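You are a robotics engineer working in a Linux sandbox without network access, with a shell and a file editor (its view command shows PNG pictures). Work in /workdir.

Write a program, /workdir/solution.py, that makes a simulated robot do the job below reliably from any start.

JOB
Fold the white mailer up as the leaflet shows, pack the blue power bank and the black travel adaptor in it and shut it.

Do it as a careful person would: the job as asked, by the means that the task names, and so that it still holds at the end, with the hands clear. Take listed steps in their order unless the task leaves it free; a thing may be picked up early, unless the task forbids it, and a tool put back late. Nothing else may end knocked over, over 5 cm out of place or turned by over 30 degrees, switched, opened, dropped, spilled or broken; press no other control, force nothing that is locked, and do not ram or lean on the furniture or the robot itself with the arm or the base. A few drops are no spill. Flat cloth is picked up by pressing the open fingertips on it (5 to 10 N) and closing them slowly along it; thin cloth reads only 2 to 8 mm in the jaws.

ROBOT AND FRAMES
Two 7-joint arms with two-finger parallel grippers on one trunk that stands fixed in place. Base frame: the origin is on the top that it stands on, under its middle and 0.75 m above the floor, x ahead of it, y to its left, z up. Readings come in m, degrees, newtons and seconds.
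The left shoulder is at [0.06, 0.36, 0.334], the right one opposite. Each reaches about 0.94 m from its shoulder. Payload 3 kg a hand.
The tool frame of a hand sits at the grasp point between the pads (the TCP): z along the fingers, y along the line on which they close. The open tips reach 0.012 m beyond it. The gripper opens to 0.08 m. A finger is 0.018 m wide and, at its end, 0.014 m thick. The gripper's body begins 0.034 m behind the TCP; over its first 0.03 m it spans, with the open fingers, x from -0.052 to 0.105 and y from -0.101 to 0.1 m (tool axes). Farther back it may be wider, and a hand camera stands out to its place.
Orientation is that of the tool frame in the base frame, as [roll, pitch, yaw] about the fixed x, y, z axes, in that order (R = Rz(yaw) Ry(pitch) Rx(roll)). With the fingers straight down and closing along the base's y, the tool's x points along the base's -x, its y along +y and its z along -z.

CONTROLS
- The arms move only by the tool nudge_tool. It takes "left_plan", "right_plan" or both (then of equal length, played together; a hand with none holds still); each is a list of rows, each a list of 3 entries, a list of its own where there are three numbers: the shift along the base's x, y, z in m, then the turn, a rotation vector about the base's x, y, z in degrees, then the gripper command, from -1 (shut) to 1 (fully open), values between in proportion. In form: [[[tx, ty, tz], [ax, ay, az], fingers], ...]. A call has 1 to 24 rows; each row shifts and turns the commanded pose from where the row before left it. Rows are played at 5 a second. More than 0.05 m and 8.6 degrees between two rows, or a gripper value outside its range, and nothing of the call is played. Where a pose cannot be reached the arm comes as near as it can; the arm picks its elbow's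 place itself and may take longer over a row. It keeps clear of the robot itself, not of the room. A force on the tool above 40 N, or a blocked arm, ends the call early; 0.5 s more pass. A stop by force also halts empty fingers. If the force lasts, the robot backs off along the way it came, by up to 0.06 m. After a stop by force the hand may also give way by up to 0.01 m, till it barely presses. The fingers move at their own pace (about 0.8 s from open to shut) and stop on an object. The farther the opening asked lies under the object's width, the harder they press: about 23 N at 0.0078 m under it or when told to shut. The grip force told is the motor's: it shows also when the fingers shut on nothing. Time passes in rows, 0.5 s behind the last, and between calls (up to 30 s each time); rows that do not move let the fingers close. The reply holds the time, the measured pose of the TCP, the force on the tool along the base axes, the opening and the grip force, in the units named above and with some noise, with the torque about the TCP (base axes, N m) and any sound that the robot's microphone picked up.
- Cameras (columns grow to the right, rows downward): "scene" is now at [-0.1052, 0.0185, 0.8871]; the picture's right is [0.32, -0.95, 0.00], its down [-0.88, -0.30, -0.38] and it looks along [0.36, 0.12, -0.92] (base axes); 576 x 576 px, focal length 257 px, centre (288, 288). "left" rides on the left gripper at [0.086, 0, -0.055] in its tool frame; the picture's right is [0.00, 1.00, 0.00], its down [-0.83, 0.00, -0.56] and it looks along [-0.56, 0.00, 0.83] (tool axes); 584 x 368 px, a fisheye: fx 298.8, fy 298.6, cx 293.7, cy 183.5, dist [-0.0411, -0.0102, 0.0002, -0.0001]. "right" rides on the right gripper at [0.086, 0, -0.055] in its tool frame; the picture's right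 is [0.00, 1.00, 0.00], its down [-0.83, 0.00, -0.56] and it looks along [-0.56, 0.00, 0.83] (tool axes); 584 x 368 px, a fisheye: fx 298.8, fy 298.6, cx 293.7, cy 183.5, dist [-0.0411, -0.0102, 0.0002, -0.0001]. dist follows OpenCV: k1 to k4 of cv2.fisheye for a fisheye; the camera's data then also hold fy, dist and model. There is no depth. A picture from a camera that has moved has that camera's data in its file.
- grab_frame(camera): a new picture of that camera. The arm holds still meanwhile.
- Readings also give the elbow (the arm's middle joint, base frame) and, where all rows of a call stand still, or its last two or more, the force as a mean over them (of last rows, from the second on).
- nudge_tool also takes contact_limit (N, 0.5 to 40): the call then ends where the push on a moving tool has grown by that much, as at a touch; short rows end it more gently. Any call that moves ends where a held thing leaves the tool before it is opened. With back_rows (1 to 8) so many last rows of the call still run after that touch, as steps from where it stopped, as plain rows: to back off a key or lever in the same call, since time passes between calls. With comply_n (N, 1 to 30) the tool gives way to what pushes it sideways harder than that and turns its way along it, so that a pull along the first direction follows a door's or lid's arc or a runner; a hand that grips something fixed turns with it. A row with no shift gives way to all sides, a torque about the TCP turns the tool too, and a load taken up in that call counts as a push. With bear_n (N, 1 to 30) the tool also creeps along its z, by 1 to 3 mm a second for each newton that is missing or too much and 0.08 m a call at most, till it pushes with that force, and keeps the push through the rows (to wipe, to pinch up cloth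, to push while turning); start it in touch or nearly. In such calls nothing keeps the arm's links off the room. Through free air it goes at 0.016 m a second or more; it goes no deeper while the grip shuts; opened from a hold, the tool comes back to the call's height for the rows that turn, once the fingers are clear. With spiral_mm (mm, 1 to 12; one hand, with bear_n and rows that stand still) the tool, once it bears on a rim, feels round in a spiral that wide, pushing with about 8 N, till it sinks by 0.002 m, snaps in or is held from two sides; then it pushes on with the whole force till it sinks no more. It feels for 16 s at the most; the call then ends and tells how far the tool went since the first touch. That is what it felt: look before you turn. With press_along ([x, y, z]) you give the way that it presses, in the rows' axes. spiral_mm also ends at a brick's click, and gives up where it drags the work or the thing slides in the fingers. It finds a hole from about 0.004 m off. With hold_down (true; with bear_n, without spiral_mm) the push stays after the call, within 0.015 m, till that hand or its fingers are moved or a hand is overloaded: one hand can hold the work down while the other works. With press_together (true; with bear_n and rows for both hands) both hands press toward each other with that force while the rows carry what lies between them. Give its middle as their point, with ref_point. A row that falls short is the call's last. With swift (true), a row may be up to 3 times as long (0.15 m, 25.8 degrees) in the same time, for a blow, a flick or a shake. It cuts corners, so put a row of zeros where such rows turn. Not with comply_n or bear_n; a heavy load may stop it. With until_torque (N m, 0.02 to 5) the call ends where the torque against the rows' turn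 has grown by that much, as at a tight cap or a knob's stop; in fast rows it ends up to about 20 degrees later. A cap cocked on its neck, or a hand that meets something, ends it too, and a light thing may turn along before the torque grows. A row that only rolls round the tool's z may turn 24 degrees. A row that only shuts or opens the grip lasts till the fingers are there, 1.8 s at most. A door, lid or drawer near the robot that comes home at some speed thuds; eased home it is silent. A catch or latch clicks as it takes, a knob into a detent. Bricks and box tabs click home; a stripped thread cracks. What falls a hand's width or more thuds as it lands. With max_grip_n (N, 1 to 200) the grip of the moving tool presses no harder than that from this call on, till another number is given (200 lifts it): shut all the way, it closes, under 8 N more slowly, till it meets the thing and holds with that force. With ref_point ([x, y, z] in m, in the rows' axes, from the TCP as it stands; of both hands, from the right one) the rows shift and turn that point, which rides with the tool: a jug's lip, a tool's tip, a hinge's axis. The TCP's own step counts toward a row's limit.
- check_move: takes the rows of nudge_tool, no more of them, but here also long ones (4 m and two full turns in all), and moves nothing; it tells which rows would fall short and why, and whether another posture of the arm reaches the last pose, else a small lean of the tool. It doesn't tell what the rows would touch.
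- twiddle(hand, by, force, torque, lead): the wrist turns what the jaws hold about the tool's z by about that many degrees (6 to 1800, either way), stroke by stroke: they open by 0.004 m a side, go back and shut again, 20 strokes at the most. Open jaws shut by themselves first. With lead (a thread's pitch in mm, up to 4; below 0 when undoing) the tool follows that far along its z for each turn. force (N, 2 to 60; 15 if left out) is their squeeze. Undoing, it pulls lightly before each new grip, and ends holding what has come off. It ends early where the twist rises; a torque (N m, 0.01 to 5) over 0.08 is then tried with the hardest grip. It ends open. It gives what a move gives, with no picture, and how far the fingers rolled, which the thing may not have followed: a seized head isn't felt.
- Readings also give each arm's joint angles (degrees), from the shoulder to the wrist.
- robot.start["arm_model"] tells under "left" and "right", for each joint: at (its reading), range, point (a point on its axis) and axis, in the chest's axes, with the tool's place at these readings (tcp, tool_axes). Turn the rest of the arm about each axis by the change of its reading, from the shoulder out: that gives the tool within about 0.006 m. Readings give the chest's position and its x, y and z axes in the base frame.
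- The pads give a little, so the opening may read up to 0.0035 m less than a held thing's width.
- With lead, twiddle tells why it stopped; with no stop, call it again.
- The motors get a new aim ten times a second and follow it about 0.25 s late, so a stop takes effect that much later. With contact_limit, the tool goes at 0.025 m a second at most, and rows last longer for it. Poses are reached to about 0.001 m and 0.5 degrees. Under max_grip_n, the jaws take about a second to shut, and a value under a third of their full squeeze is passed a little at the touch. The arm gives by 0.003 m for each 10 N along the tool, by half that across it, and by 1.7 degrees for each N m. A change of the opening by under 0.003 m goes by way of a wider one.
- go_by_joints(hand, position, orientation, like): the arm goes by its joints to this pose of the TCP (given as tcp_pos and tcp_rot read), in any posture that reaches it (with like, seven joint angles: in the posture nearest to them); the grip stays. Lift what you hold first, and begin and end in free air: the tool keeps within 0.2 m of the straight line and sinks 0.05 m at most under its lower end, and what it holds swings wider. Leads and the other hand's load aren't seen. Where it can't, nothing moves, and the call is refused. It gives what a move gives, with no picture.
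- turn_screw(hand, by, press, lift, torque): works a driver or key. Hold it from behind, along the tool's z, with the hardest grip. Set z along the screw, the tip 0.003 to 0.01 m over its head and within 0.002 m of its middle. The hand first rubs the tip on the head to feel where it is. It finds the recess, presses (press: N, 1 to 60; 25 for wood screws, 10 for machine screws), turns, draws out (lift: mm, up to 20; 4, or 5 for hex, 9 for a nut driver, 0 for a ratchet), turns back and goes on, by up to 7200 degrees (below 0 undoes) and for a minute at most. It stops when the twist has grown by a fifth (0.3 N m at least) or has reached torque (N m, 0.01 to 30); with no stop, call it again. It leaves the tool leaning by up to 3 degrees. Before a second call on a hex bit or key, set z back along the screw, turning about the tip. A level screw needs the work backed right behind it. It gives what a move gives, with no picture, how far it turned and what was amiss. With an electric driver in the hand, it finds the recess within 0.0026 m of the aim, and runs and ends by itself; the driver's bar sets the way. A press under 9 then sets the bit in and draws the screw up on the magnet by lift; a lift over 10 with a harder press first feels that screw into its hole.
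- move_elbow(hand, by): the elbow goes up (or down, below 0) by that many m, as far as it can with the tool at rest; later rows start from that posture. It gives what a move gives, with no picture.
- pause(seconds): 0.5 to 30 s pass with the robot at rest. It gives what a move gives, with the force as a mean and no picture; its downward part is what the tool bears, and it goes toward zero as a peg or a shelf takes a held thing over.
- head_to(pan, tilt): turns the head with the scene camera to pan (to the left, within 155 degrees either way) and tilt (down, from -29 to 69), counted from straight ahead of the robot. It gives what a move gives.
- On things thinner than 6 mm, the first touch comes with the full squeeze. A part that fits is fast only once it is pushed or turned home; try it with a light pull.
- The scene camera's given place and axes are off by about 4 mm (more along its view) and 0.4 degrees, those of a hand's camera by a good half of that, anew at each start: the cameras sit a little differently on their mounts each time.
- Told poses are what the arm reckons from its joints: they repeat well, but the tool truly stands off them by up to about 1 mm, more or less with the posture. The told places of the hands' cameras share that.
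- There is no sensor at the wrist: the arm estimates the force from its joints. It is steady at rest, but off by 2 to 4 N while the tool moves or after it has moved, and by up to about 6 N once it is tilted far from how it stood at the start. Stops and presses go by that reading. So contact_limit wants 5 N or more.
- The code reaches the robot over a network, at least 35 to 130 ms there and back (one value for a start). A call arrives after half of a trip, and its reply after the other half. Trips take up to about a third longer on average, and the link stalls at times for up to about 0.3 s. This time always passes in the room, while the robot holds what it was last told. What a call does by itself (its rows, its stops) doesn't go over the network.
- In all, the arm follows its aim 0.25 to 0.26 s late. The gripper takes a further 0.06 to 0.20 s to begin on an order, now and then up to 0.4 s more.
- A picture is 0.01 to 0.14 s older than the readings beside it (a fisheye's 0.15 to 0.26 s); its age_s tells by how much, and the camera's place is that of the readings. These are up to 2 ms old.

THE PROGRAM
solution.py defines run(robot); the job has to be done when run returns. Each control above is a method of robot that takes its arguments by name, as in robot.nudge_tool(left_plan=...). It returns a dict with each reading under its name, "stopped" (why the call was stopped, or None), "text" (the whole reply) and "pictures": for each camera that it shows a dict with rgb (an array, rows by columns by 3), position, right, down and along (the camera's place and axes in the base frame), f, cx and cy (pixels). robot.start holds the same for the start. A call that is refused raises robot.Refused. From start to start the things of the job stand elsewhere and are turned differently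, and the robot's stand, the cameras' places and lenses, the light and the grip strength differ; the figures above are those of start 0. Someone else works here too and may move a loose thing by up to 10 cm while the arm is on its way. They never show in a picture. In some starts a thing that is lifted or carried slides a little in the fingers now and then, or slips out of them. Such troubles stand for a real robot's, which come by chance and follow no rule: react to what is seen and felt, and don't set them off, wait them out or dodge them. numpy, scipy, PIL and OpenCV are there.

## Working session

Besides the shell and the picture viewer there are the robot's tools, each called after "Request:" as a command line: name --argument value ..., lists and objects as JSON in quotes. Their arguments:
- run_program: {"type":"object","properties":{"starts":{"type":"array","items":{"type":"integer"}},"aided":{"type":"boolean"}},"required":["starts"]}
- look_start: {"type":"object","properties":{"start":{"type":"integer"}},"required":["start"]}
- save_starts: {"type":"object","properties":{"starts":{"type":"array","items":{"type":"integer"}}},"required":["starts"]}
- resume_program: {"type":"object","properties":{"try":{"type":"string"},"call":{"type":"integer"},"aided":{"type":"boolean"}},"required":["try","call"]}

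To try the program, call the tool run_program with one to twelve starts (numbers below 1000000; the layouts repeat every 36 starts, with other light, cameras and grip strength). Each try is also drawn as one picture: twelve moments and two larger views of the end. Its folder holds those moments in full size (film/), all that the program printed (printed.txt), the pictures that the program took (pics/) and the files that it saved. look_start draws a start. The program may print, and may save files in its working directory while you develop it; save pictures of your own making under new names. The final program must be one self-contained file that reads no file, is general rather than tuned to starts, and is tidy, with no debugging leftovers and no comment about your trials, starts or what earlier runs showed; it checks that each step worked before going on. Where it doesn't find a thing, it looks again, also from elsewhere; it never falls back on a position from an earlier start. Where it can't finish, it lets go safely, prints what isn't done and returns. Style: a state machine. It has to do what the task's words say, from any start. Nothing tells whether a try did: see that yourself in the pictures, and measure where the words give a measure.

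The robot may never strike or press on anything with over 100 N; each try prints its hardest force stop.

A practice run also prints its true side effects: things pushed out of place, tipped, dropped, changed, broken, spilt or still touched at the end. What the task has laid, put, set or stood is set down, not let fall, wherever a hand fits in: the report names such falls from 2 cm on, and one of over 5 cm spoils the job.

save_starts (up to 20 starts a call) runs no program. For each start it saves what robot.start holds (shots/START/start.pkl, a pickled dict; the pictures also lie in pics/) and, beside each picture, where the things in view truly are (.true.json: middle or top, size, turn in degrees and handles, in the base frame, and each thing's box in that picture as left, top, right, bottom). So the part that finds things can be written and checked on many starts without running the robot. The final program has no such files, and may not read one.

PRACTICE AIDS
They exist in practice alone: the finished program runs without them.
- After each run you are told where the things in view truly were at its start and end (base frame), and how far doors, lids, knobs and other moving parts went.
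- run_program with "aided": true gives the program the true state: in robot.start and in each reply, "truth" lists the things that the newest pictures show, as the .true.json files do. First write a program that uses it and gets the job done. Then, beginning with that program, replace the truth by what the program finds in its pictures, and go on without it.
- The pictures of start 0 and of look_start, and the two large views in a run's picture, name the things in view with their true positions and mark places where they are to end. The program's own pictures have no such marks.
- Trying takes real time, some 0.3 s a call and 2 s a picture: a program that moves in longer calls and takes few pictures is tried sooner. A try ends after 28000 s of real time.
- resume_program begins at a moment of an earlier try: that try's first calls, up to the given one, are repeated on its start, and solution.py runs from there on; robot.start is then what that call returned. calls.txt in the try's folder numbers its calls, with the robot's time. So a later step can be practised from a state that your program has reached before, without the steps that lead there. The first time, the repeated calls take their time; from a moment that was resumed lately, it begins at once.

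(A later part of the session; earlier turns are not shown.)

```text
truly, at the end (base frame, m): white mailer middle [0.273, -0.002, 0.002], turned -91.0 degrees; white mailer right wall top middle [0.272, -0.093, 0.075], turned to 82.2 degrees (shut 90.0, open 0.0); white mailer left wall top middle [0.275, 0.088, 0.075], turned to 80.0 degrees (shut 90.0, open 0.0); white mailer left back ear middle [0.309, 0.087, 0.037], turned to 89.6 degrees (shut 90.0, open 0.0); white mailer right outer wall middle [0.272, -0.096, 0.038], turned to 89.7 degrees (shut 90.0, open 0.0); white mailer left outer wall middle [0.275, 0.091, 0.038], turned to 89.7 degrees (shut 90.0, open 0.0); white mailer right lid wing middle [0.276, -0.085, 0.045], turned to 89.2 degrees (shut 90.0, open 0.0); white mailer right inner wall middle [0.272, -0.089, 0.039], turned to 97.2 degrees (shut 90.0, open 0.0); white mailer left inner wall middle [0.275, 0.084, 0.04], turned to 99.4 degrees (shut 90.0, open 0.0); white mailer back wall middle [0.336, -0.003, 0.038], turned to 88.8 degrees (shut 90.0, open 0.0); white mailer lid middle [0.277, -0.002, 0.072], turned to 93.4 degrees (shut 90.0, open 0.0)
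truly, parts that move: white mailer left front ear turns from 90 (shut) to 0 (open) degrees: -0 at the start, -9.9 to 147.4 on the way, 89.6 at the end; white mailer front wall turns from 90 (shut) to 0 (open) degrees: 0 at the start, -0.3 to 139.8 on the way, 89.2 at the end; white mailer left wall top turns from 90 (shut) to 0 (open) degrees: 0 at the start, -1 to 99.2 on the way, 80 at the end; white mailer left inner wall turns from 90 (shut) to 0 (open) degrees: 0 at the start, -1.1 to 102.4 on the way, 99.4 at the end; white mailer left outer wall turns from 90 (shut) to 0 (open) degrees: 0 at the start, -0.1 to 90.3 on the way, 89.7 at the end; white mailer right front ear turns from 90 (shut) to 0 (open) degrees: -0 at the start, -9.9 to 146.5 on the way, 89.6 at the end; white mailer left back ear turns from 90 (shut) to 0 (open) degrees: 0 at the start, -1.3 to 153.3 on the way, 89.6 at the end; white mailer right wall top turns from 90 (shut) to 0 (open) degrees: 0 at the start, 0 to 99.5 on the way, 82.2 at the end
While making room: the fingers did not get the blue power bank.
While making room: the blue power bank lies elsewhere now.
Done.

start 186: the program ran to its end; ended at 1230 s after 719 calls; force stops 2, the hardest at 40 N; side effects: none; picture: runs/088_start186/film.png
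truly, at the start (base frame, m): white mailer middle [0.25, 0.211, 0.002], turned 69.0 degrees; blue power bank middle [0.153, -0.164, 0.011], turned 3.0 degrees; white mailer inside top [0.247, 0.213, 0.003], turned 69.0 degrees; black travel adaptor middle [0.227, 0.604, 0.013], turned -125.0 degrees; white mailer right inner wall middle [0.325, 0.406, 0.002], turned to 0.0 degrees (shut 90.0, open 0.0); white mailer right wall top middle [0.311, 0.37, 0.002], turned to 0.0 degrees (shut 90.0, open 0.0); white mailer front wall middle [0.342, 0.176, 0.002], turned to 0.0 degrees (shut 90.0, open 0.0); white mailer left front ear middle [0.298, 0.067, 0.002], turned to -0.0 degrees (shut 90.0, open 0.0); white mailer right outer wall middle [0.297, 0.333, 0.002], turned to 0.0 degrees (shut 90.0, open 0.0); white mailer right front ear middle [0.383, 0.286, 0.002], turned to -0.0 degrees (shut 90.0, open 0.0); white mailer right back ear middle [0.202, 0.356, 0.002], turned to 0.0 degrees (shut 90.0, open 0.0)
truly, at the end (base frame, m): white mailer middle [0.27, -0.002, 0.002], turned -91.0 degrees; white mailer right wall top middle [0.269, -0.093, 0.075], turned to 78.9 degrees (shut 90.0, open 0.0); white mailer left wall top middle [0.271, 0.088, 0.075], turned to 80.5 degrees (shut 90.0, open 0.0); white mailer right back ear middle [0.304, -0.093, 0.038], turned to 89.6 degrees (shut 90.0, open 0.0); white mailer left back ear middle [0.306, 0.087, 0.038], turned to 89.5 degrees (shut 90.0, open 0.0); white mailer right outer wall middle [0.269, -0.096, 0.038], turned to 89.7 degrees (shut 90.0, open 0.0); white mailer right lid wing middle [0.275, -0.085, 0.045], turned to 89.2 degrees (shut 90.0, open 0.0); white mailer left outer wall middle [0.271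, 0.091, 0.038], turned to 89.7 degrees (shut 90.0, open 0.0); white mailer right inner wall middle [0.269, -0.089, 0.04], turned to 100.4 degrees (shut 90.0, open 0.0); white mailer left inner wall middle [0.271, 0.084, 0.04], turned to 98.8 degrees (shut 90.0, open 0.0); white mailer back wall middle [0.333, -0.003, 0.038], turned to 87.6 degrees (shut 90.0, open 0.0); white mailer lid middle [0.274, -0.002, 0.072], turned to 94.6 degrees (shut 90.0, open 0.0)
truly, parts that move: white mailer right inner wall turns from 90 (shut) to 0 (open) degrees: 0 at the start, -1.1 to 109.2 on the way, 100.4 at the end; white mailer right wall top turns from 90 (shut) to 0 (open) degrees: 0 at the start, -1 to 99.6 on the way, 78.9 at the end; white mailer front wall turns from 90 (shut) to 0 (open) degrees: 0 at the start, 0 to 139.6 on the way, 90 at the end; white mailer left front ear turns from 90 (shut) to 0 (open) degrees: -0 at the start, -13.8 to 147.1 on the way, 89.6 at the end; white mailer right outer wall turns from 90 (shut) to 0 (open) degrees: 0 at the start, -1.2 to 90.3 on the way, 89.7 at the end; white mailer right front ear turns from 90 (shut) to 0 (open) degrees: -0 at the start, -9.4 to 146.4 on the way, 89.6 at the end; white mailer right back ear turns from 90 (shut) to 0 (open) degrees: 0 at the start, -2 to 153.5 on the way, 89.6 at the end; white mailer left inner wall turns from 90 (shut) to 0 (open) degrees: 0 at the start, -0.3 to 108.9 on the way, 98.8 at the end
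Done.

start 189: the program ran to its end; ended at 992 s after 596 calls; force stops 0; side effects: none; picture: runs/088_start189/film.png
truly, at the start (base frame, m): white mailer middle [0.077, 0.155, 0.002], turned -91.0 degrees; blue power bank middle [0.261, 0.552, 0.011], turned 72.0 degrees; white mailer inside top [0.081, 0.155, 0.003], turned -91.0 degrees; black travel adaptor middle [0.256, -0.165, 0.013], turned 87.0 degrees; yellow long-sleeved t-shirt middle [0.565, 0.044, 0.024], its own corners (two of the hem, then the upper outer ends) [[0.627, 0.084, 0.009], [0.631, 0.044, 0.006], [0.601, -0.035, 0.008], [0.488, 0.052, 0.006]], the middle of its top edge [0.589, -0.038, 0.006], 18% lying open; laundry tray middle [0.56, 0.19, 0.02], turned -90.0 degrees; white mailer tuck flap middle [0.365, 0.149, 0.002], turned to -0.0 degrees (shut 90.0, open 0.0); white mailer right lid wing middle [0.27, 0.041, 0.002], turned to 0.0 degrees (shut 90.0, open 0.0); white mailer lid middle [0.272, 0.151, 0.002], turned to -0.0 degrees (shut 90.0, open 0.0); red t-shirt middle [0.552, 0.34, 0.023], its own corners (two of the hem, then the upper outer ends) [[0.636, 0.308, 0.007], [0.553, 0.295, 0.026], [0.521, 0.388, 0.006], [0.629, 0.224, 0.006]], the middle of its top edge [0.461, 0.346, 0.008], 25% lying open; white mailer left lid wing middle [0.274, 0.26, 0.002], turned to 0.0 degrees (shut 90.0, open 0.0); white mailer right back ear middle [0.171, 0.035, 0.002], turned to 0.0 degrees (shut 90.0, open 0.0); white mailer back wall middle [0.176, 0.153, 0.002], turned to -0.0 degrees (shut 90.0, open 0.0); white mailer left back ear middle [0.177, 0.271, 0.002], turned to 0.0 degrees (shut 90.0, open 0.0)
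truly, at the end (base frame, m): white mailer middle [0.272, -0.001, 0.002], turned -91.0 degrees; folded teal t-shirt middle [0.305, -0.398, 0.031], turned -89.0 degrees; red t-shirt middle [0.552, 0.34, 0.023], its own corners (two of the hem, then the upper outer ends) [[0.636, 0.308, 0.007], [0.553, 0.295, 0.026], [0.521, 0.388, 0.006], [0.629, 0.224, 0.006]], the middle of its top edge [0.461, 0.346, 0.008], 25% lying open; folded teal t-shirt middle [0.313, -0.393, 0.01], turned -91.0 degrees; laundry tray middle [0.56, 0.19, 0.02], turned -90.0 degrees; white mailer right wall top middle [0.271, -0.092, 0.075], turned to 80.8 degrees (shut 90.0, open 0.0); white mailer left wall top middle [0.273, 0.089, 0.075], turned to 79.9 degrees (shut 90.0, open 0.0); white mailer left back ear middle [0.307, 0.088, 0.037], turned to 89.6 degrees (shut 90.0, open 0.0); white mailer right outer wall middle [0.271, -0.095, 0.038], turned to 89.7 degrees (shut 90.0, open 0.0); white mailer left outer wall middle [0.273, 0.092, 0.038], turned to 89.7 degrees (shut 90.0, open 0.0); white mailer right lid wing middle [0.274, -0.084, 0.045], turned to 89.2 degrees (shut 90.0, open 0.0); white mailer right inner wall middle [0.271, -0.088, 0.04], turned to 98.6 degrees (shut 90.0, open 0.0); white mailer left inner wall middle [0.273, 0.085, 0.04], turned to 99.4 degrees (shut 90.0, open 0.0); yellow long-sleeved t-shirt middle [0.565, 0.044, 0.024], its own corners (two of the hem, then the upper outer ends) [[0.627, 0.084, 0.009], [0.631, 0.044, 0.006], [0.601, -0.035, 0.008], [0.488, 0.052, 0.006]], the middle of its top edge [0.589, -0.038, 0.006], 18% lying open; white mailer back wall middle [0.334, -0.002, 0.038], turned to 89.5 degrees (shut 90.0, open 0.0); white mailer lid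 middle [0.274, -0.001, 0.072], turned to 92.7 degrees (shut 90.0, open 0.0)
truly, parts that move: white mailer tuck flap turns from 90 (shut) to 0 (open) degrees: -0 at the start, -0 to 114.5 on the way, 86.8 at the end; white mailer right lid wing turns from 90 (shut) to 0 (open) degrees: 0 at the start, 0 to 155.1 on the way, 89.2 at the end; white mailer lid turns from 90 (shut) to 0 (open) degrees: -0 at the start, -134.6 to 92.7 on the way, 92.7 at the end; white mailer left lid wing turns from 90 (shut) to 0 (open) degrees: 0 at the start, 0 to 151.5 on the way, 89.2 at the end; white mailer right back ear turns from 90 (shut) to 0 (open) degrees: 0 at the start, -1.4 to 153.5 on the way, 89.6 at the end; white mailer back wall turns from 90 (shut) to 0 (open) degrees: -0 at the start, -0.1 to 135 on the way, 89.5 at the end; white mailer left back ear turns from 90 (shut) to 0 (open) degrees: 0 at the start, -1.4 to 153.5 on the way, 89.6 at the end; white mailer right inner wall turns from 90 (shut) to 0 (open) degrees: 0 at the start, -0.1 to 107.8 on the way, 98.6 at the end
Done.

start 194: the program ran to its end; ended at 1164 s after 678 calls; force stops 1, the hardest at 40 N; side effects: none; picture: runs/088_start194/film.png
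truly, at the start (base frame, m): white mailer middle [0.238, 0.278, 0.002], turned 62.0 degrees; blue power bank middle [0.252, -0.154, 0.011], turned -15.0 degrees; white mailer inside top [0.235, 0.28, 0.003], turned 62.0 degrees; black travel adaptor middle [0.144, 0.596, 0.013], turned 153.0 degrees; folded teal t-shirt middle [-0.004, 0.798, 0.031], turned 91.0 degrees; folded teal t-shirt middle [-0.013, 0.793, 0.01], turned 89.0 degrees; white mailer front wall middle [0.324, 0.232, 0.002], turned to 0.0 degrees (shut 90.0, open 0.0); white mailer right lid wing middle [0.118, 0.466, 0.002], turned to 0.0 degrees (shut 90.0, open 0.0); white mailer left front ear middle [0.268, 0.128, 0.002], turned to -0.0 degrees (shut 90.0, open 0.0)
truly, at the end (base frame, m): white mailer middle [0.271, -0.006, 0.002], turned -90.0 degrees; white mailer right wall top middle [0.271, -0.096, 0.075], turned to 81.2 degrees (shut 90.0, open 0.0); white mailer left wall top middle [0.271, 0.085, 0.075], turned to 80.4 degrees (shut 90.0, open 0.0); white mailer right back ear middle [0.306, -0.096, 0.038], turned to 89.5 degrees (shut 90.0, open 0.0); white mailer left back ear middle [0.306, 0.085, 0.038], turned to 89.5 degrees (shut 90.0, open 0.0); white mailer right outer wall middle [0.271, -0.099, 0.038], turned to 89.7 degrees (shut 90.0, open 0.0); white mailer right lid wing middle [0.276, -0.088, 0.045], turned to 89.2 degrees (shut 90.0, open 0.0); white mailer right inner wall middle [0.271, -0.092, 0.04], turned to 98.2 degrees (shut 90.0, open 0.0); white mailer left outer wall middle [0.271, 0.088, 0.038], turned to 89.7 degrees (shut 90.0, open 0.0); white mailer left inner wall middle [0.271, 0.081, 0.04], turned to 99.0 degrees (shut 90.0, open 0.0);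 white mailer lid middle [0.275, -0.006, 0.072], turned to 94.1 degrees (shut 90.0, open 0.0); white mailer back wall middle [0.334, -0.006, 0.038], turned to 88.1 degrees (shut 90.0, open 0.0)
truly, parts that move: white mailer front wall turns from 90 (shut) to 0 (open) degrees: 0 at the start, 0 to 139.4 on the way, 89 at the end; white mailer right lid wing turns from 90 (shut) to 0 (open) degrees: 0 at the start, 0 to 153.5 on the way, 89.2 at the end; white mailer left front ear turns from 90 (shut) to 0 (open) degrees: -0 at the start, -13 to 147.1 on the way, 89.6 at the end; white mailer right inner wall turns from 90 (shut) to 0 (open) degrees: 0 at the start, -0.9 to 101.2 on the way, 98.2 at the end; white mailer right wall top turns from 90 (shut) to 0 (open) degrees: 0 at the start, -0.8 to 99.9 on the way, 81.2 at the end; white mailer right front ear turns from 90 (shut) to 0 (open) degrees: -0 at the start, -9.1 to 147.4 on the way, 89.6 at the end; white mailer right outer wall turns from 90 (shut) to 0 (open) degrees: 0 at the start, -0.1 to 90.3 on the way, 89.7 at the end; white mailer right back ear turns from 90 (shut) to 0 (open) degrees: 0 at the start, 0 to 153.5 on the way, 89.5 at the end
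While laying the blank out: a move was stopped or fell short.
While laying the blank out: a move was stopped or fell short.
Done.

start 199: the program ran to its end; ended at 1205 s after 688 calls; force stops 2, the hardest at 40 N; side effects: none; picture: runs/088_start199/film.png
truly, at the start (base frame, m): white mailer middle [0.094, 0.197, 0.002], turned -10.0 degrees; blue power bank middle [0.25, -0.121, 0.011], turned -97.0 degrees; white mailer inside top [0.095, 0.2, 0.003], turned -10.0 degrees; black travel adaptor middle [0.003, 0.641, 0.013], turned -72.0 degrees; folded teal t-shirt middle [-0.054, 0.848, 0.031], turned 91.0 degrees; folded teal t-shirt middle [-0.063, 0.843, 0.01], turned 89.0 degrees; white mailer tuck flap middle [0.144, 0.479, 0.002], turned to -0.0 degrees (shut 90.0, open 0.0); white mailer right inner wall middle [0.3, 0.16, 0.002], turned to 0.0 degrees (shut 90.0, open 0.0); white mailer right wall top middle [0.261, 0.167, 0.002], turned to 0.0 degrees (shut 90.0, open 0.0); white mailer left lid wing middle [0.02, 0.407, 0.002], turned to 0.0 degrees (shut 90.0, open 0.0)
truly, at the end (base frame, m): white mailer middle [0.271, -0.003, 0.002], turned -91.0 degrees; white mailer right wall top middle [0.27, -0.093, 0.075], turned to 80.2 degrees (shut 90.0, open 0.0); white mailer left wall top middle [0.272, 0.087, 0.075], turned to 80.3 degrees (shut 90.0, open 0.0); white mailer left back ear middle [0.305, 0.087, 0.036], turned to 89.6 degrees (shut 90.0, open 0.0); white mailer right outer wall middle [0.27, -0.097, 0.038], turned to 89.7 degrees (shut 90.0, open 0.0); white mailer right lid wing middle [0.272, -0.086, 0.045], turned to 89.2 degrees (shut 90.0, open 0.0); white mailer left outer wall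 middle [0.272, 0.09, 0.038], turned to 89.7 degrees (shut 90.0, open 0.0); white mailer right inner wall middle [0.27, -0.09, 0.04], turned to 99.1 degrees (shut 90.0, open 0.0); white mailer left inner wall middle [0.272, 0.083, 0.04], turned to 99.1 degrees (shut 90.0, open 0.0); white mailer back wall middle [0.332, -0.004, 0.038], turned to 91.0 degrees (shut 90.0, open 0.0); white mailer lid middle [0.272, -0.003, 0.072], turned to 91.2 degrees (shut 90.0, open 0.0)
truly, parts that move: white mailer tuck flap turns from 90 (shut) to 0 (open) degrees: -0 at the start, -0.1 to 117.4 on the way, 88.5 at the end; white mailer right inner wall turns from 90 (shut) to 0 (open) degrees: 0 at the start, 0 to 105.8 on the way, 99.1 at the end; white mailer right wall top turns from 90 (shut) to 0 (open) degrees: 0 at the start, -0.3 to 99.7 on the way, 80.2 at the end; white mailer left lid wing turns from 90 (shut) to 0 (open) degrees: 0 at the start, 0 to 153.1 on the way, 89.2 at the end; white mailer right lid wing turns from 90 (shut) to 0 (open) degrees: 0 at the start, 0 to 152.8 on the way, 89.2 at the end; white mailer right back ear turns from 90 (shut) to 0 (open) degrees: 0 at the start, -3.2 to 153 on the way, 89.6 at the end; white mailer lid turns from 90 (shut) to 0 (open) degrees: -0 at the start, -135.7 to 91.2 on the way, 91.2 at the end; white mailer right outer wall turns from 90 (shut) to 0 (open) degrees: 0 at the start, 0 to 90.3 on the way, 89.7 at the end
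While packing the power bank and the adaptor: the black travel adaptor slipped out of the fingers.
Done.

start 204: the program ran to its end; ended at 1368 s after 795 calls; force stops 2, the hardest at 40 N; side effects: none; picture: runs/088_start204/film.png
truly, at the start (base frame, m): white mailer middle [0.16, 0.188, 0.002], turned -140.0 degrees; blue power bank middle [0.12, 0.568, 0.011], turned -107.0 degrees; white mailer inside top [0.162, 0.185, 0.003], turned -140.0 degrees; black travel adaptor middle [0.089, -0.173, 0.013], turned -122.0 degrees; yellow long-sleeved t-shirt middle [0.565, 0.044, 0.024], its own corners (two of the hem, then the upper outer ends) [[0.627, 0.084, 0.009], [0.631, 0.044, 0.006], [0.601, -0.035, 0.008], [0.488, 0.052, 0.006]], the middle of its top edge [0.589, -0.038, 0.006], 18% lying open; laundry tray middle [0.56, 0.19, 0.02], turned -90.0 degrees; white mailer left lid wing middle [0.369, 0.111, 0.002], turned to 0.0 degrees (shut 90.0, open 0.0); red t-shirt middle [0.552, 0.34, 0.023], its own corners (two of the hem, then the upper outer ends) [[0.636, 0.308, 0.007], [0.553, 0.295, 0.026], [0.521, 0.388, 0.006], [0.629, 0.224, 0.006]], the middle of its top edge [0.461, 0.346, 0.008], 25% lying open; white mailer tuck flap middle [0.346, -0.031, 0.002], turned to -0.0 degrees (shut 90.0, open 0.0); white mailer left back ear middle [0.312, 0.191, 0.002], turned to 0.0 degrees (shut 90.0, open 0.0); white mailer lid middle [0.286, 0.04, 0.002], turned to -0.0 degrees (shut 90.0, open 0.0); white mailer left inner wall middle [0.319, 0.324, 0.002], turned to 0.0 degrees (shut 90.0, open 0.0)
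truly, at the end (base frame, m): white mailer middle [0.271, 0.0, 0.002], turned -90.0 degrees; folded teal t-shirt middle [0.305, -0.398, 0.031], turned -89.0 degrees; red t-shirt middle [0.552, 0.34, 0.023], its own corners (two of the hem, then the upper outer ends) [[0.636, 0.308, 0.007], [0.553, 0.295, 0.026], [0.521, 0.388, 0.006], [0.629, 0.224, 0.006]], the middle of its top edge [0.461, 0.346, 0.008], 25% lying open; folded teal t-shirt middle [0.313, -0.393, 0.01], turned -91.0 degrees; laundry tray middle [0.56, 0.19, 0.02], turned -90.0 degrees; white mailer right wall top middle [0.271, -0.09, 0.075], turned to 81.6 degrees (shut 90.0, open 0.0); white mailer left wall top middle [0.271, 0.09, 0.075], turned to 80.7 degrees (shut 90.0, open 0.0); white mailer right back ear middle [0.306, -0.09, 0.038], turned to 89.5 degrees (shut 90.0, open 0.0); white mailer left back ear middle [0.306, 0.09, 0.038], turned to 89.5 degrees (shut 90.0, open 0.0); white mailer right outer wall middle [0.271, -0.094, 0.038], turned to 89.7 degrees (shut 90.0, open 0.0); white mailer left outer wall middle [0.271, 0.093, 0.038], turned to 89.7 degrees (shut 90.0, open 0.0); white mailer right lid wing middle [0.276, -0.083, 0.045], turned to 89.2 degrees (shut 90.0, open 0.0); white mailer right inner wall middle [0.271, -0.087, 0.04], turned to 97.8 degrees (shut 90.0, open 0.0); white mailer left inner wall middle [0.271, 0.086, 0.04], turned to 98.6 degrees (shut 90.0, open 0.0); yellow long-sleeved t-shirt middle [0.565, 0.044, 0.024], its own corners (two of the hem, then the upper outer ends) [[0.627, 0.084, 0.009], [0.631, 0.044, 0.006], [0.601, -0.035, 0.008], [0.488, 0.052, 0.006]], the middle of its top edge [0.589, -0.038, 0.006], 18% lying open; white mailer lid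 middle [0.275, 0.0, 0.072], turned to 94.3 degrees (shut 90.0, open 0.0)
truly, parts that move: white mailer left lid wing turns from 90 (shut) to 0 (open) degrees: 0 at the start, -0.2 to 153.5 on the way, 89.2 at the end; white mailer tuck flap turns from 90 (shut) to 0 (open) degrees: -0 at the start, -0 to 113.7 on the way, 85 at the end; white mailer left back ear turns from 90 (shut) to 0 (open) degrees: 0 at the start, -1.2 to 153.6 on the way, 89.5 at the end; white mailer lid turns from 90 (shut) to 0 (open) degrees: -0 at the start, -135.2 to 94.3 on the way, 94.3 at the end; white mailer left inner wall turns from 90 (shut) to 0 (open) degrees: 0 at the start, 0 to 107.3 on the way, 98.6 at the end; white mailer left wall top turns from 90 (shut) to 0 (open) degrees: 0 at the start, 0 to 99.4 on the way, 80.7 at the end; white mailer left outer wall turns from 90 (shut) to 0 (open) degrees: 0 at the start, -0.1 to 90.3 on the way, 89.7 at the end; white mailer left front ear turns from 90 (shut) to 0 (open) degrees: -0 at the start, -13 to 146.4 on the way, 89.6 at the end
While packing the power bank and the adaptor: the black travel adaptor slipped out of the fingers.
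While packing the power bank and the adaptor: the black travel adaptor is not where it was.
Done.
```

View /workdir/runs/088_start181/film.png

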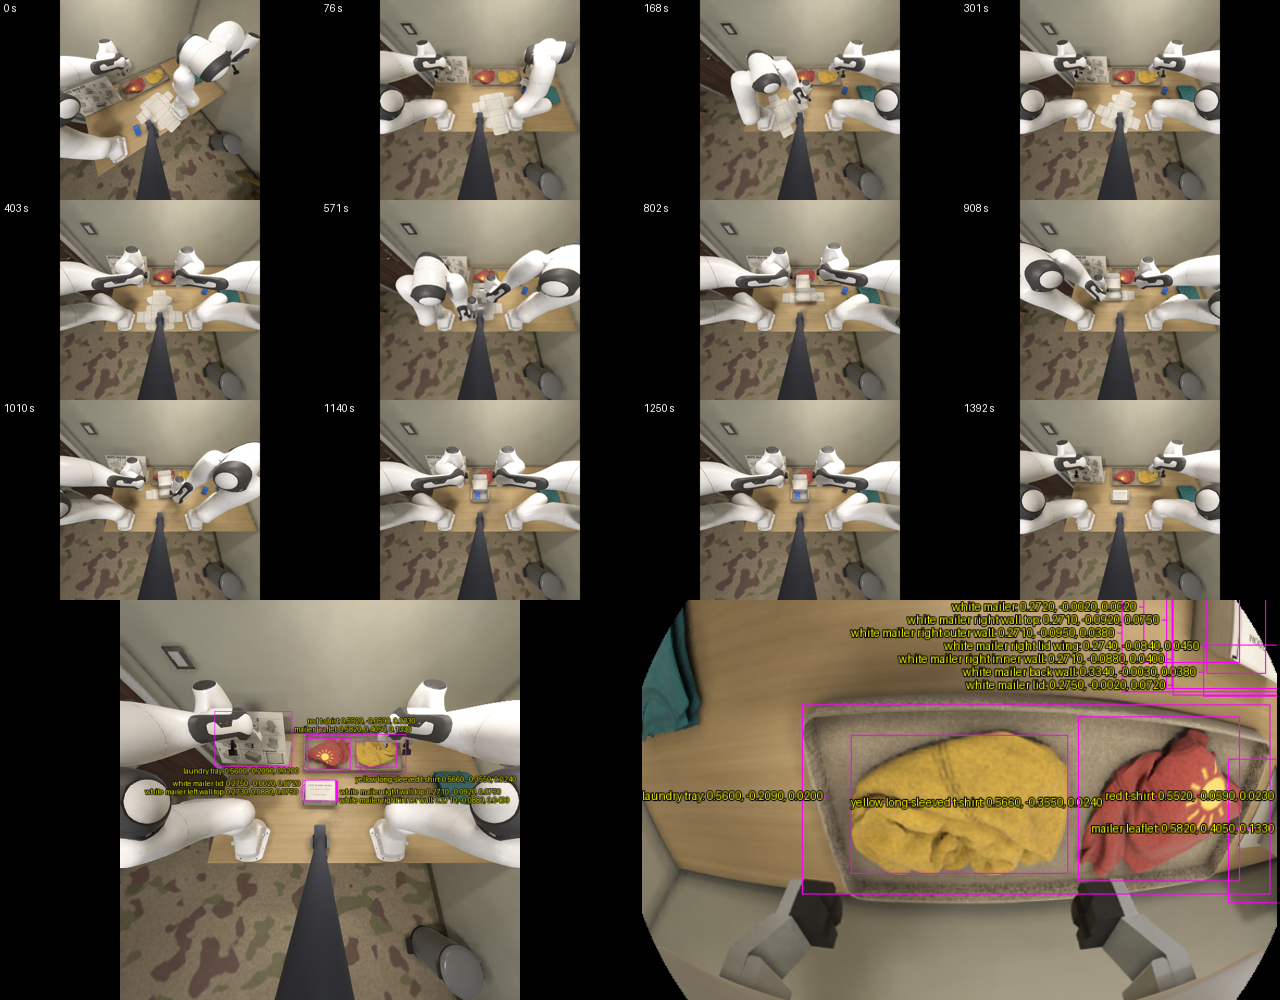

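```bash
cd /workdir; ls runs/088_start181 runs/088_start181/film; ls runs/088_start181/pics | grep -c png; ls runs/088_start181/pics | grep scene.png | tr '\n' ' '; head -5 runs/088_start181/calls.txt; grep -l -i leaflet shots/*/pics/*.true.json | head -40
```

```text
runs/088_start181:
calls.txt
film
film.png
pics
printed.txt
solution.py

runs/088_start181/film:
00_0s.png
01_76s.png
02_168s.png
03_301s.png
04_403s.png
05_571s.png
06_802s.png
07_908s.png
08_1010s.png
09_1140s.png
10_1250s.png
11_1392s.png
131
000_scene.png 008_scene.png 017_scene.png 036_scene.png 065_scene.png 076_scene.png 088_scene.png 099_scene.png 111_scene.png 123_scene.png 133_scene.png 142_scene.png 152_scene.png 162_scene.png 172_scene.png 182_scene.png 191_scene.png 201_scene.png 209_scene.png 218_scene.png 226_scene.png 231_scene.png 253_scene.png 282_scene.png 295_scene.png 318_scene.png 361_scene.png 391_scene.png 423_scene.png 448_scene.png 483_scene.png 501_scene.png 536_scene.png 553_scene.png 568_scene.png 605_scene.png 620_scene.png 635_scene.png 675_scene.png 699_scene.png 723_scene.png 744_scene.png 751_scene.png 775_scene.png 800_scene.png 821_scene.png 858_scene.png 1 1.5 s head_to
2 2.2 s nudge_tool
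3 5.3 s go_by_joints
4 10.4 s go_by_joints
5 11.4 s pause
shots/9/pics/000_left.true.json
shots/9/pics/000_right.true.json
shots/9/pics/000_scene.true.json
```

```bash
cd /workdir; python3 - <<'P'
import glob, cv2, numpy as np
fs=sorted(glob.glob('runs/088_start181/pics/*_scene.png'))[1:]
ims=[]
for f in fs:
    im=cv2.imread(f)[140:260,120:300].copy(); im=cv2.resize(im,None,fx=1.15,fy=1.15)
    cv2.putText(im,f.split('/')[-1][:3],(2,14),0,0.5,(0,255,255),1); ims.append(im)
while len(ims)%7: ims.append(0*ims[0])
cv2.imwrite('tmp/leaf.png',np.vstack([np.hstack(ims[i:i+7]) for i in range(0,len(ims),7)]))
P
python3 - <<'P'
import json,glob
for f in glob.glob('/workdir/shots/9/pics/000_scene.true.json'):
    d=json.load(open(f)); d=d if isinstance(d,list) else d.get('things',d)
    for t in d:
        if 'leaflet' in t['name']: print(t)
P
grep -h -o "mailer leaflet middle [^;]*" runs/*/printed.txt runs/*/log.txt 2>/dev/null | sort | uniq -c | head
```

```text
{'name': 'mailer leaflet', 'centre': [0.591, 0.748, 0.133], 'size': [0.42, 0.193, 0.265], 'yaw': -91.0, 'tilt': 0, 'foot_top_z': [0.0, 0.265], 'box': [185, 155, 262, 205]}
```

View /workdir/tmp/leaf.png

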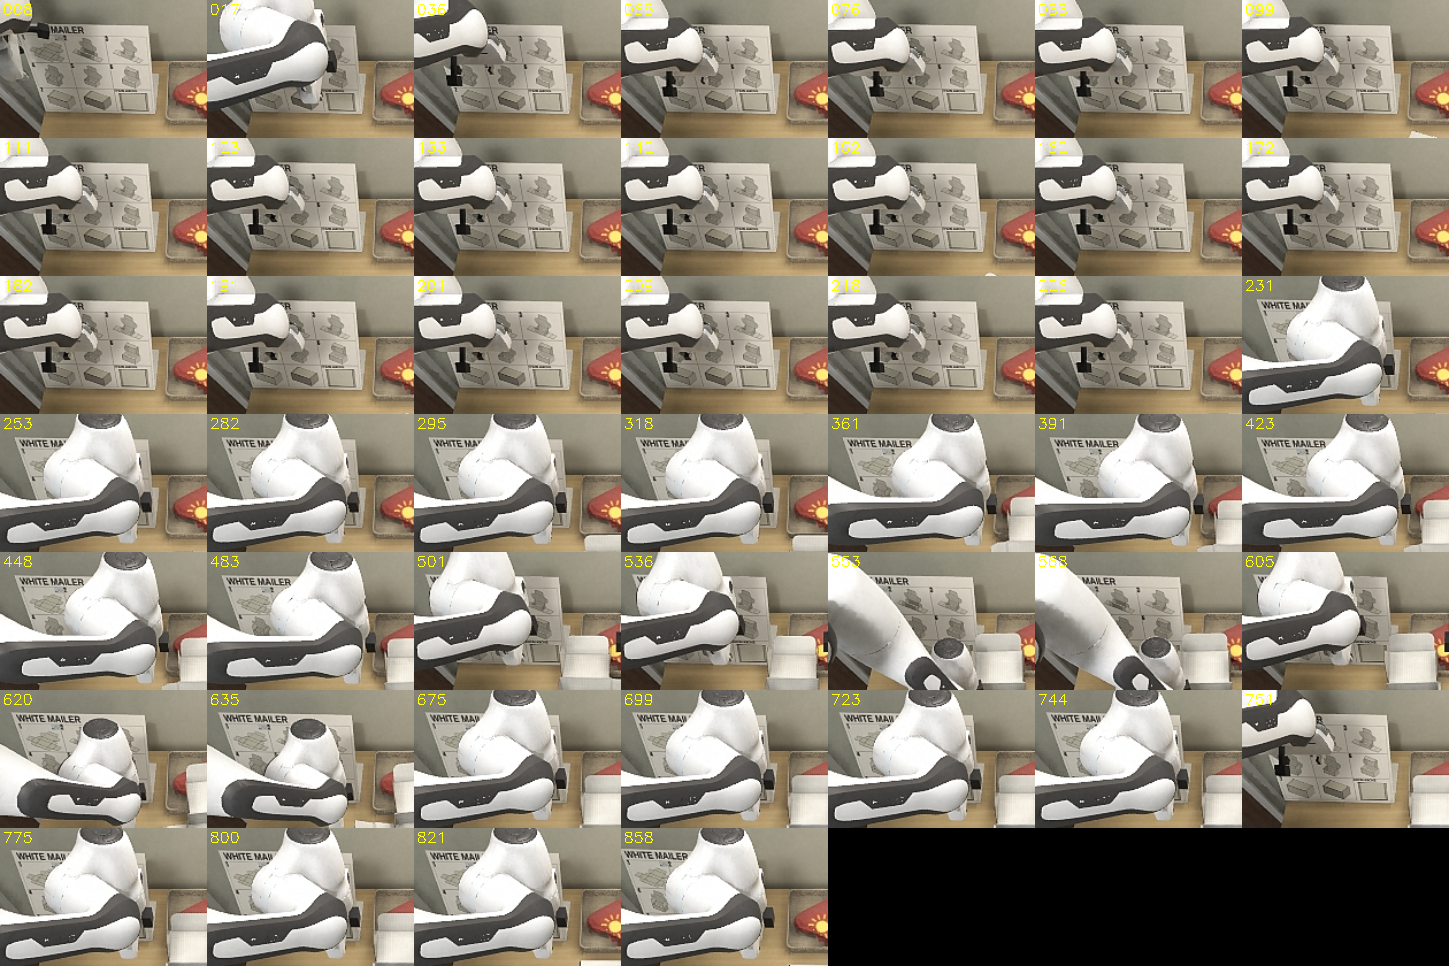

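```bash
cd /workdir; python3 - <<'P'
import glob, cv2, numpy as np
fs=sorted(glob.glob('runs/088_start181/pics/*_scene.png'))[1:]
g=lambda f: cv2.resize(cv2.imread(f,0),None,fx=4,fy=4,interpolation=cv2.INTER_CUBIC)
ref=g(fs[0]); ref2=g([f for f in fs if '448' in f][0])
T={'right':ref[4*168:4*225,4*220:4*250],'title':ref2[4*158:4*185,4*137:4*175]}
O={'right':(220,168),'title':(137,158)}
for f in fs:
    im=g(f); o=f.split('/')[-1][:3]
    for k,t in T.items():
        r=cv2.matchTemplate(im[4*140:4*260,4*100:4*300],t,cv2.TM_CCOEFF_NORMED); y,x=np.unravel_index(r.argmax(),r.shape)
        o+='  %s %s'%(k,'%.2f dx %.1f dy %.1f'%(r.max(),x/4+100-O[k][0],y/4+140-O[k][1]) if r.max()>0.75 else '-')
    print(o)
ims=[cv2.resize(cv2.imread([f for f in fs if n in f][0])[130:290,110:350],None,fx=3,fy=3,interpolation=cv2.INTER_CUBIC) for n in ('008','226','553','751')]
cv2.imwrite('tmp/leaf.png',np.vstack([np.hstack(ims[:2]),np.hstack(ims[2:])]))
P
```

```text
008  right 1.00 dx 0.0 dy 0.0  title -
017  right -  title -
036  right 0.93 dx 0.0 dy 0.0  title -
065  right 0.92 dx 0.0 dy 0.0  title -
076  right 0.92 dx 0.0 dy 0.0  title -
088  right 0.92 dx 0.0 dy 0.0  title -
099  right 0.92 dx 0.0 dy 0.0  title -
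111  right 0.92 dx 0.0 dy 0.0  title -
123  right 0.92 dx 0.0 dy 0.0  title -
133  right 0.92 dx 0.0 dy 0.0  title -
142  right 0.92 dx 0.0 dy 0.0  title -
152  right 0.93 dx 0.0 dy 0.0  title -
162  right 0.93 dx 0.0 dy 0.0  title -
172  right 0.93 dx 0.0 dy 0.0  title -
182  right 0.92 dx 0.0 dy 0.0  title -
191  right 0.92 dx 0.0 dy 0.0  title -
201  right 0.92 dx 0.0 dy 0.0  title -
209  right 0.92 dx 0.0 dy 0.0  title -
218  right 0.92 dx 0.0 dy 0.0  title -
226  right 0.92 dx 0.0 dy 0.0  title -
231  right -  title 0.82 dx 0.0 dy 0.0
253  right -  title 0.81 dx 0.0 dy 0.0
282  right -  title 0.80 dx 0.0 dy 0.0
295  right -  title 0.81 dx 0.0 dy 0.0
318  right -  title 0.82 dx 0.0 dy 0.0
361  right -  title 1.00 dx 0.0 dy 0.0
391  right -  title 1.00 dx 0.0 dy 0.0
423  right -  title 1.00 dx 0.0 dy 0.0
448  right -  title 1.00 dx 0.0 dy 0.0
483  right -  title 1.00 dx 0.0 dy 0.0
501  right -  title -
536  right -  title -
553  right -  title -
568  right -  title -
605  right -  title -
620  right -  title 0.96 dx -3.0 dy -1.0
635  right -  title 0.96 dx -3.0 dy -1.0
675  right -  title 0.84 dx -3.0 dy -1.0
699  right -  title 0.85 dx -3.0 dy -1.0
723  right -  title 0.86 dx -3.0 dy -1.0
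744  right -  title 0.85 dx -3.0 dy -1.0
751  right 0.80 dx -3.0 dy -0.8  title -
775  right -  title 0.85 dx -3.0 dy -1.0
800  right -  title 0.85 dx -3.0 dy -1.0
821  right -  title 0.85 dx -3.0 dy -1.0
858  right -  title 0.92 dx -14.0 dy -2.0
```

View /workdir/tmp/leaf.png

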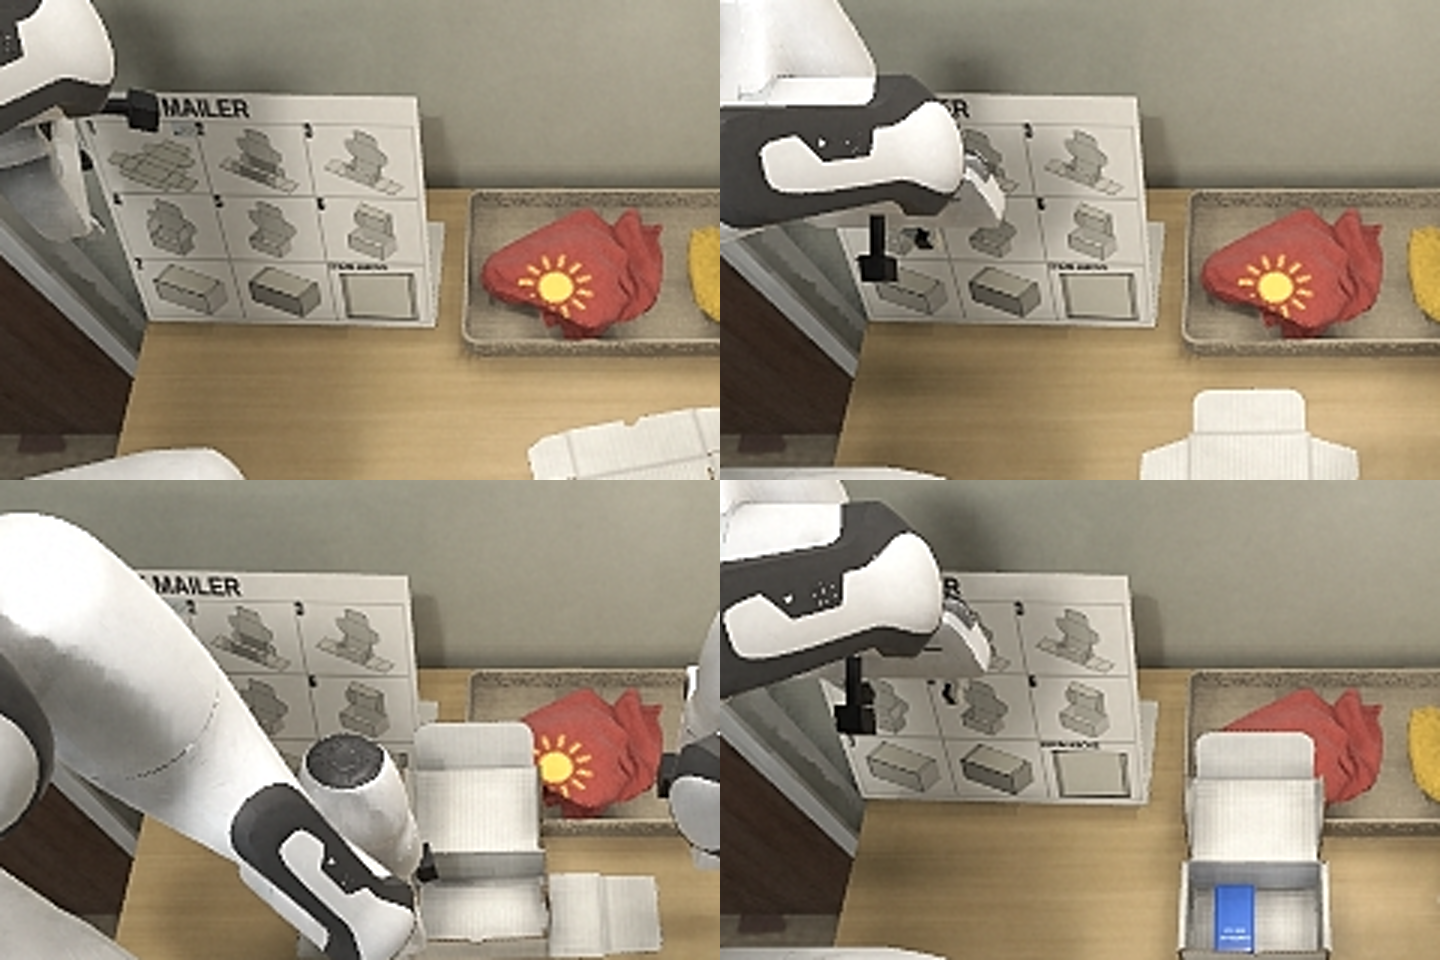

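```bash
cd /workdir; sed -n '/the lid$/,$p' dev/src/h_fold.py | sed -n '/---- the lid/,$p'; sed -n '30,200p' dev/mock.py; ls runs/088_start181/pics | awk -F_ '$1>=815' | grep png | tr '\n' ' '; tail -50 runs/088_start181/calls.txt | tr '\n' ';'
```

```text
    # ------------------------------------------------------------------------ the lid

    def raise_lid(self, box, start):
        """Creases the lid till it rests half shut; the finger slides toward the hinge, so that the mailer does not tip."""
        rig, R = self.rig, attitude(box.yaw + 90, 20, box.yaw + 90)

        def behind(angle, gap):
            past = angle > 70
            distance = np.interp(angle, (80, 105, 130, 150), (0.11, 0.1, 0.089, 0.083)) if past else 0.1215
            Y, z = (LID_HINGE + distance * slope(angle) + CARD / 2 * slope(angle - 90)
                    + 0.0103 * slope(-20) + TIP * past * slope(70))
            return Pose(box.at(0, Y + gap, z), R)

        self.approach("right", shifted(behind(start, 0.04), 0.06 * UP), 0)
        rig.must({"right": [behind(start, 0.04), behind(start, 0.015)]}, step=0.02)
        rig.must({"right": [behind(start, 0)] + [behind(angle, -0.002) for angle in np.arange(140, start, -5)[::-1]]},
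                 step=0.012)
        for angle in (147, 154, 161, 168):
            rig.must({"right": behind(angle, 0)}, step=0.006)
            if rig.force("right")[2] > 18:
                raise Trouble("the lid met something")
        rig.dwell()
        rig.must({"right": [behind(angle, 0) for angle in np.arange(160, 105, -8)]})
        rig.must({"right": [behind(112, 0.015), shifted(behind(112, 0.015), 0.07 * UP)]}, step=0.02)

    def tuck_lid(self, box, start):
        """Astride the lid's front crease, one right finger pushes the lid down and the other steers the tuck flap in.

        Meanwhile the left fingers stand behind the back wall, or the flap would push the mailer away.
        """
        rig = self.rig

        def astride(angle, distance):
            Y, z = LID_HINGE + distance * slope(angle) + CARD / 2 * slope(angle - 90)
            return tip_over(box.at(0, Y - rig.opening["right"] / 2), z, attitude(box.yaw + 180))

        def behind(X, gap, height):
            return tip_over(box.at(X, 0.07 + gap), 0.058 + height, attitude(box.yaw - 90, 38, box.yaw + 90))

        def follow(steps):
            for angle, distance, rig.opening["right"] in steps:
                rig.must({"right": astride(max(angle, start + 3), distance)}, step=0.006)
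                if rig.force("right")[2] > 18 and angle < 175:
                    raise Trouble("the lid met something")

        rig.opening["right"] = LID_SHUT[0][2]
        first = shifted(astride(start, 0.12), 0.008 * heading(box.yaw + 90))
        rig.hover("left", behind(-0.19, 0.035, 0.05), 0.05)
        rig.must({"left": behind(-0.19, 0.035, 0.05)})
        self.approach("right", shifted(first, 0.055 * UP), LID_SHUT[0][2])
        rig.must({"right": shifted(first, 0.055 * UP)}, wait=3)
        rig.must({"right": shifted(first, -0.006 * UP)}, step=0.008)
        follow(LID_SHUT[:1])
        try:
            rig.must({"left": [behind(-0.08, 0.035, 0.035), behind(0, 0.03, 0.02), behind(0, 0.015, 0)]}, step=0.02)
            rig.must({"left": behind(0, -0.001, 0)}, step=0.004)
            follow(LID_SHUT[1:])
        finally:
            rig.move({"left": [behind(0, 0.03, 0.005), behind(-0.08, 0.05, 0.035), behind(-0.19, 0.05, 0.05)]}, step=0.02)
        follow(LID_HOME)
        rig.dwell()
        rig.by("right", 0.03 * UP, step=0.006)
        rig.leave(*HANDS)

    def press_lid(self, box):
        pose = tip_over(box.at(0, -0.035), 0.0755, attitude(box.yaw + 180))
        self.approach("right", pose, 0)
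        self.rig.descend({"right": pose}, 0.035)
        self.rig.move({"right": shifted(pose, -0.004 * UP)}, step=0.004)
        self.rig.dwell()
        self.rig.leave("right")

    def work_lid(self, shape):
        """Does the next thing that the lid needs."""
        start = shape.angles["back"] + shape.angles["lid"]
        self.rig.rest("left")
        if start < 105:
            self.raise_lid(shape.place, start - 3)
        elif start < 155:
            self.tuck_lid(shape.place, start)
        else:
            self.press_lid(shape.place)
        return s.reply('stopped in row 1' if o.get('contact_limit') == 5 else None)
    def go_by_joints(s, hand, position, orientation, like):
        s.P[hand] = Pose(vec(*position), Rotation.from_euler('xyz', orientation, degrees=True).as_matrix()); s.t += 2.3; return s.reply()
    def pause(s, seconds): s.t += seconds; return s.reply()
    def head_to(s, **k): return s.reply()
class E:
    def doubt(s, *a): pass
    def __init__(s, rig):
        s.rig = rig; s.real = Eyes(rig); s.real.shoot = lambda *a: []
        s.room = Room((-0.45, 0.37, -0.68, 0.88), np.zeros(Room.SHAPE, bool))
    def confirm(s, h): pass
    def expect(s, p): s.p = p
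    side = [(0,0,0),(22,10,0)]
    def glance(s, h):
        a = s.side[0]; s.side = s.side[1:] + s.side[:1]; return Shape(s.p, dict(zip(of(h, SIDE_PARTS), a)))
    def room_for(s, *a, **k): return s.room
    def item(s, it): return s.at
    def item_near(s, it, p, h): return p
    def forget(s, it): pass
    @property
    def places(s): return {BANK: s.at}
m = Mock(); rig = Rig(m); e = E(rig); F = Folder(rig, e); H = Handler(rig, e); S = Slider(rig, e); rig.walls = e.room.walls()
A = {v: 0.0 for v in LONG.values()}
def go(tag, f, *a):
    t = m.t; m.tag = tag
    try: f(*a)
    except Trouble as x: print('   trouble', tag, x)
    m.tag = tag + '/look'; e.real.look_from(0.31, 0.15, 0.29, -90); print(tag, 't=%.0f' % (m.t - t), m.worst.get(tag), m.worst[tag + '/look'])
go('push', S.slide, Place(0.23, 0.23, 122), FLAT_PLACE); go('drag', S.drag, Place(0.1, 0.33, -90), vec(0, -0.2))
go('tuck', F.crease_tuck, Shape(FLAT_PLACE, A)); go('drag2', S.drag, FLAT_PLACE, WING_PLACE.at() - FLAT_PLACE.at())
go('wings', F.crease_wings, Shape(WING_PLACE, A), ['left', 'right'])
for h in HANDS: go('wing' + h, F.crease_wings, Shape(WING_PLACE, {**A, h + ' wing': 70}), [h])
go('back', F.crease_back, Shape(WING_PLACE, A)); A.update(back=68, lid=-75)
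go('carryw', F.carry, Shape(SIDE_PLACE['left'], A), SIDE_PLACE['left'])
go('front', F.crease_front, Shape(SIDE_PLACE['left'], A)); A.update(front=35); go('front2', F.crease_front, Shape(SIDE_PLACE['left'], A)); A.update(front=79)
for h in HANDS: go('ears' + h, F.turn_ears, Shape(SIDE_PLACE[h], A), h, ['front', 'back'])
go('carry', F.carry, Shape(SIDE_PLACE['left'], A), SIDE_PLACE['right'])
go('rside', F.fold_right_side, Shape(SIDE_PLACE['right'], A)); go('lside', F.fold_left_side, Shape(SIDE_PLACE['right'], A))
e.side = [(51,50,65)]; go('rcatch', F.fold_right_side, Shape(SIDE_PLACE['right'], A)); go('lcatch', F.fold_left_side, Shape(SIDE_PLACE['right'], A))
e.side = [(25,10,0)]; go('rroll', F.fold_right_side, Shape(SIDE_PLACE['right'], A)); go('lroll', F.fold_left_side, Shape(SIDE_PLACE['right'], A))
for a in (-79, 36, 75): go('lid%d' % a, F.work_lid, Shape(PACK_PLACE, {**A, 'back': 87, 'lid': a}))
m.hold = 0.053
for at in (Place(0.15, -0.18, -51), Place(0.18, 0.55, 74), Place(0.03, 0.7, 41), Place(0.28, -0.6, 10), Place(0.08, -0.15, -96)):
    e.at = at; go('aside%s' % (at,), H.put_aside, BANK); go('pack%s' % (at,), H.pack, BANK, PACK_PLACE, -0.026)
821_scene.png 822_left.png 823_right.png 829_right.png 858_scene.png 859_left.png 860_right.png 865_left.png 772 1323.4 s go_by_joints;773 1325.3 s go_by_joints;774 1326.3 s pause;775 1326.4 s grab_frame;776 1326.5 s grab_frame;777 1326.5 s grab_frame;778 1329.2 s go_by_joints;779 1333.8 s go_by_joints;780 1334.7 s nudge_tool;781 1336.1 s go_by_joints;782 1337.1 s pause;783 1337.2 s grab_frame;784 1338.6 s nudge_tool;785 1340.7 s nudge_tool;786 1342.5 s nudge_tool;787 1345.6 s nudge_tool;788 1346.9 s nudge_tool;789 1347.9 s nudge_tool;790 1348.8 s nudge_tool;791 1349.8 s nudge_tool;792 1350.7 s nudge_tool;793 1351.6 s nudge_tool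;794 1352.6 s nudge_tool;795 1353.3 s nudge_tool;796 1354.3 s nudge_tool;797 1355.5 s nudge_tool;798 1358.7 s nudge_tool;799 1359.9 s nudge_tool;800 1361.2 s nudge_tool;801 1362.1 s nudge_tool;802 1363.0 s nudge_tool;803 1364.0 s nudge_tool;804 1364.7 s nudge_tool;805 1368.3 s pause;806 1369.8 s nudge_tool;807 1371.2 s nudge_tool;808 1372.3 s nudge_tool;809 1373.8 s go_by_joints;810 1377.3 s go_by_joints;811 1378.3 s pause;812 1378.3 s grab_frame;813 1378.4 s grab_frame;814 1378.5 s grab_frame;815 1381.0 s go_by_joints;816 1384.1 s go_by_joints;817 1385.1 s nudge_tool;818 1386.1 s pause;819 1386.2 s grab_frame;820 1387.5 s nudge_tool;821 1391.8 s go_by_joints;
```

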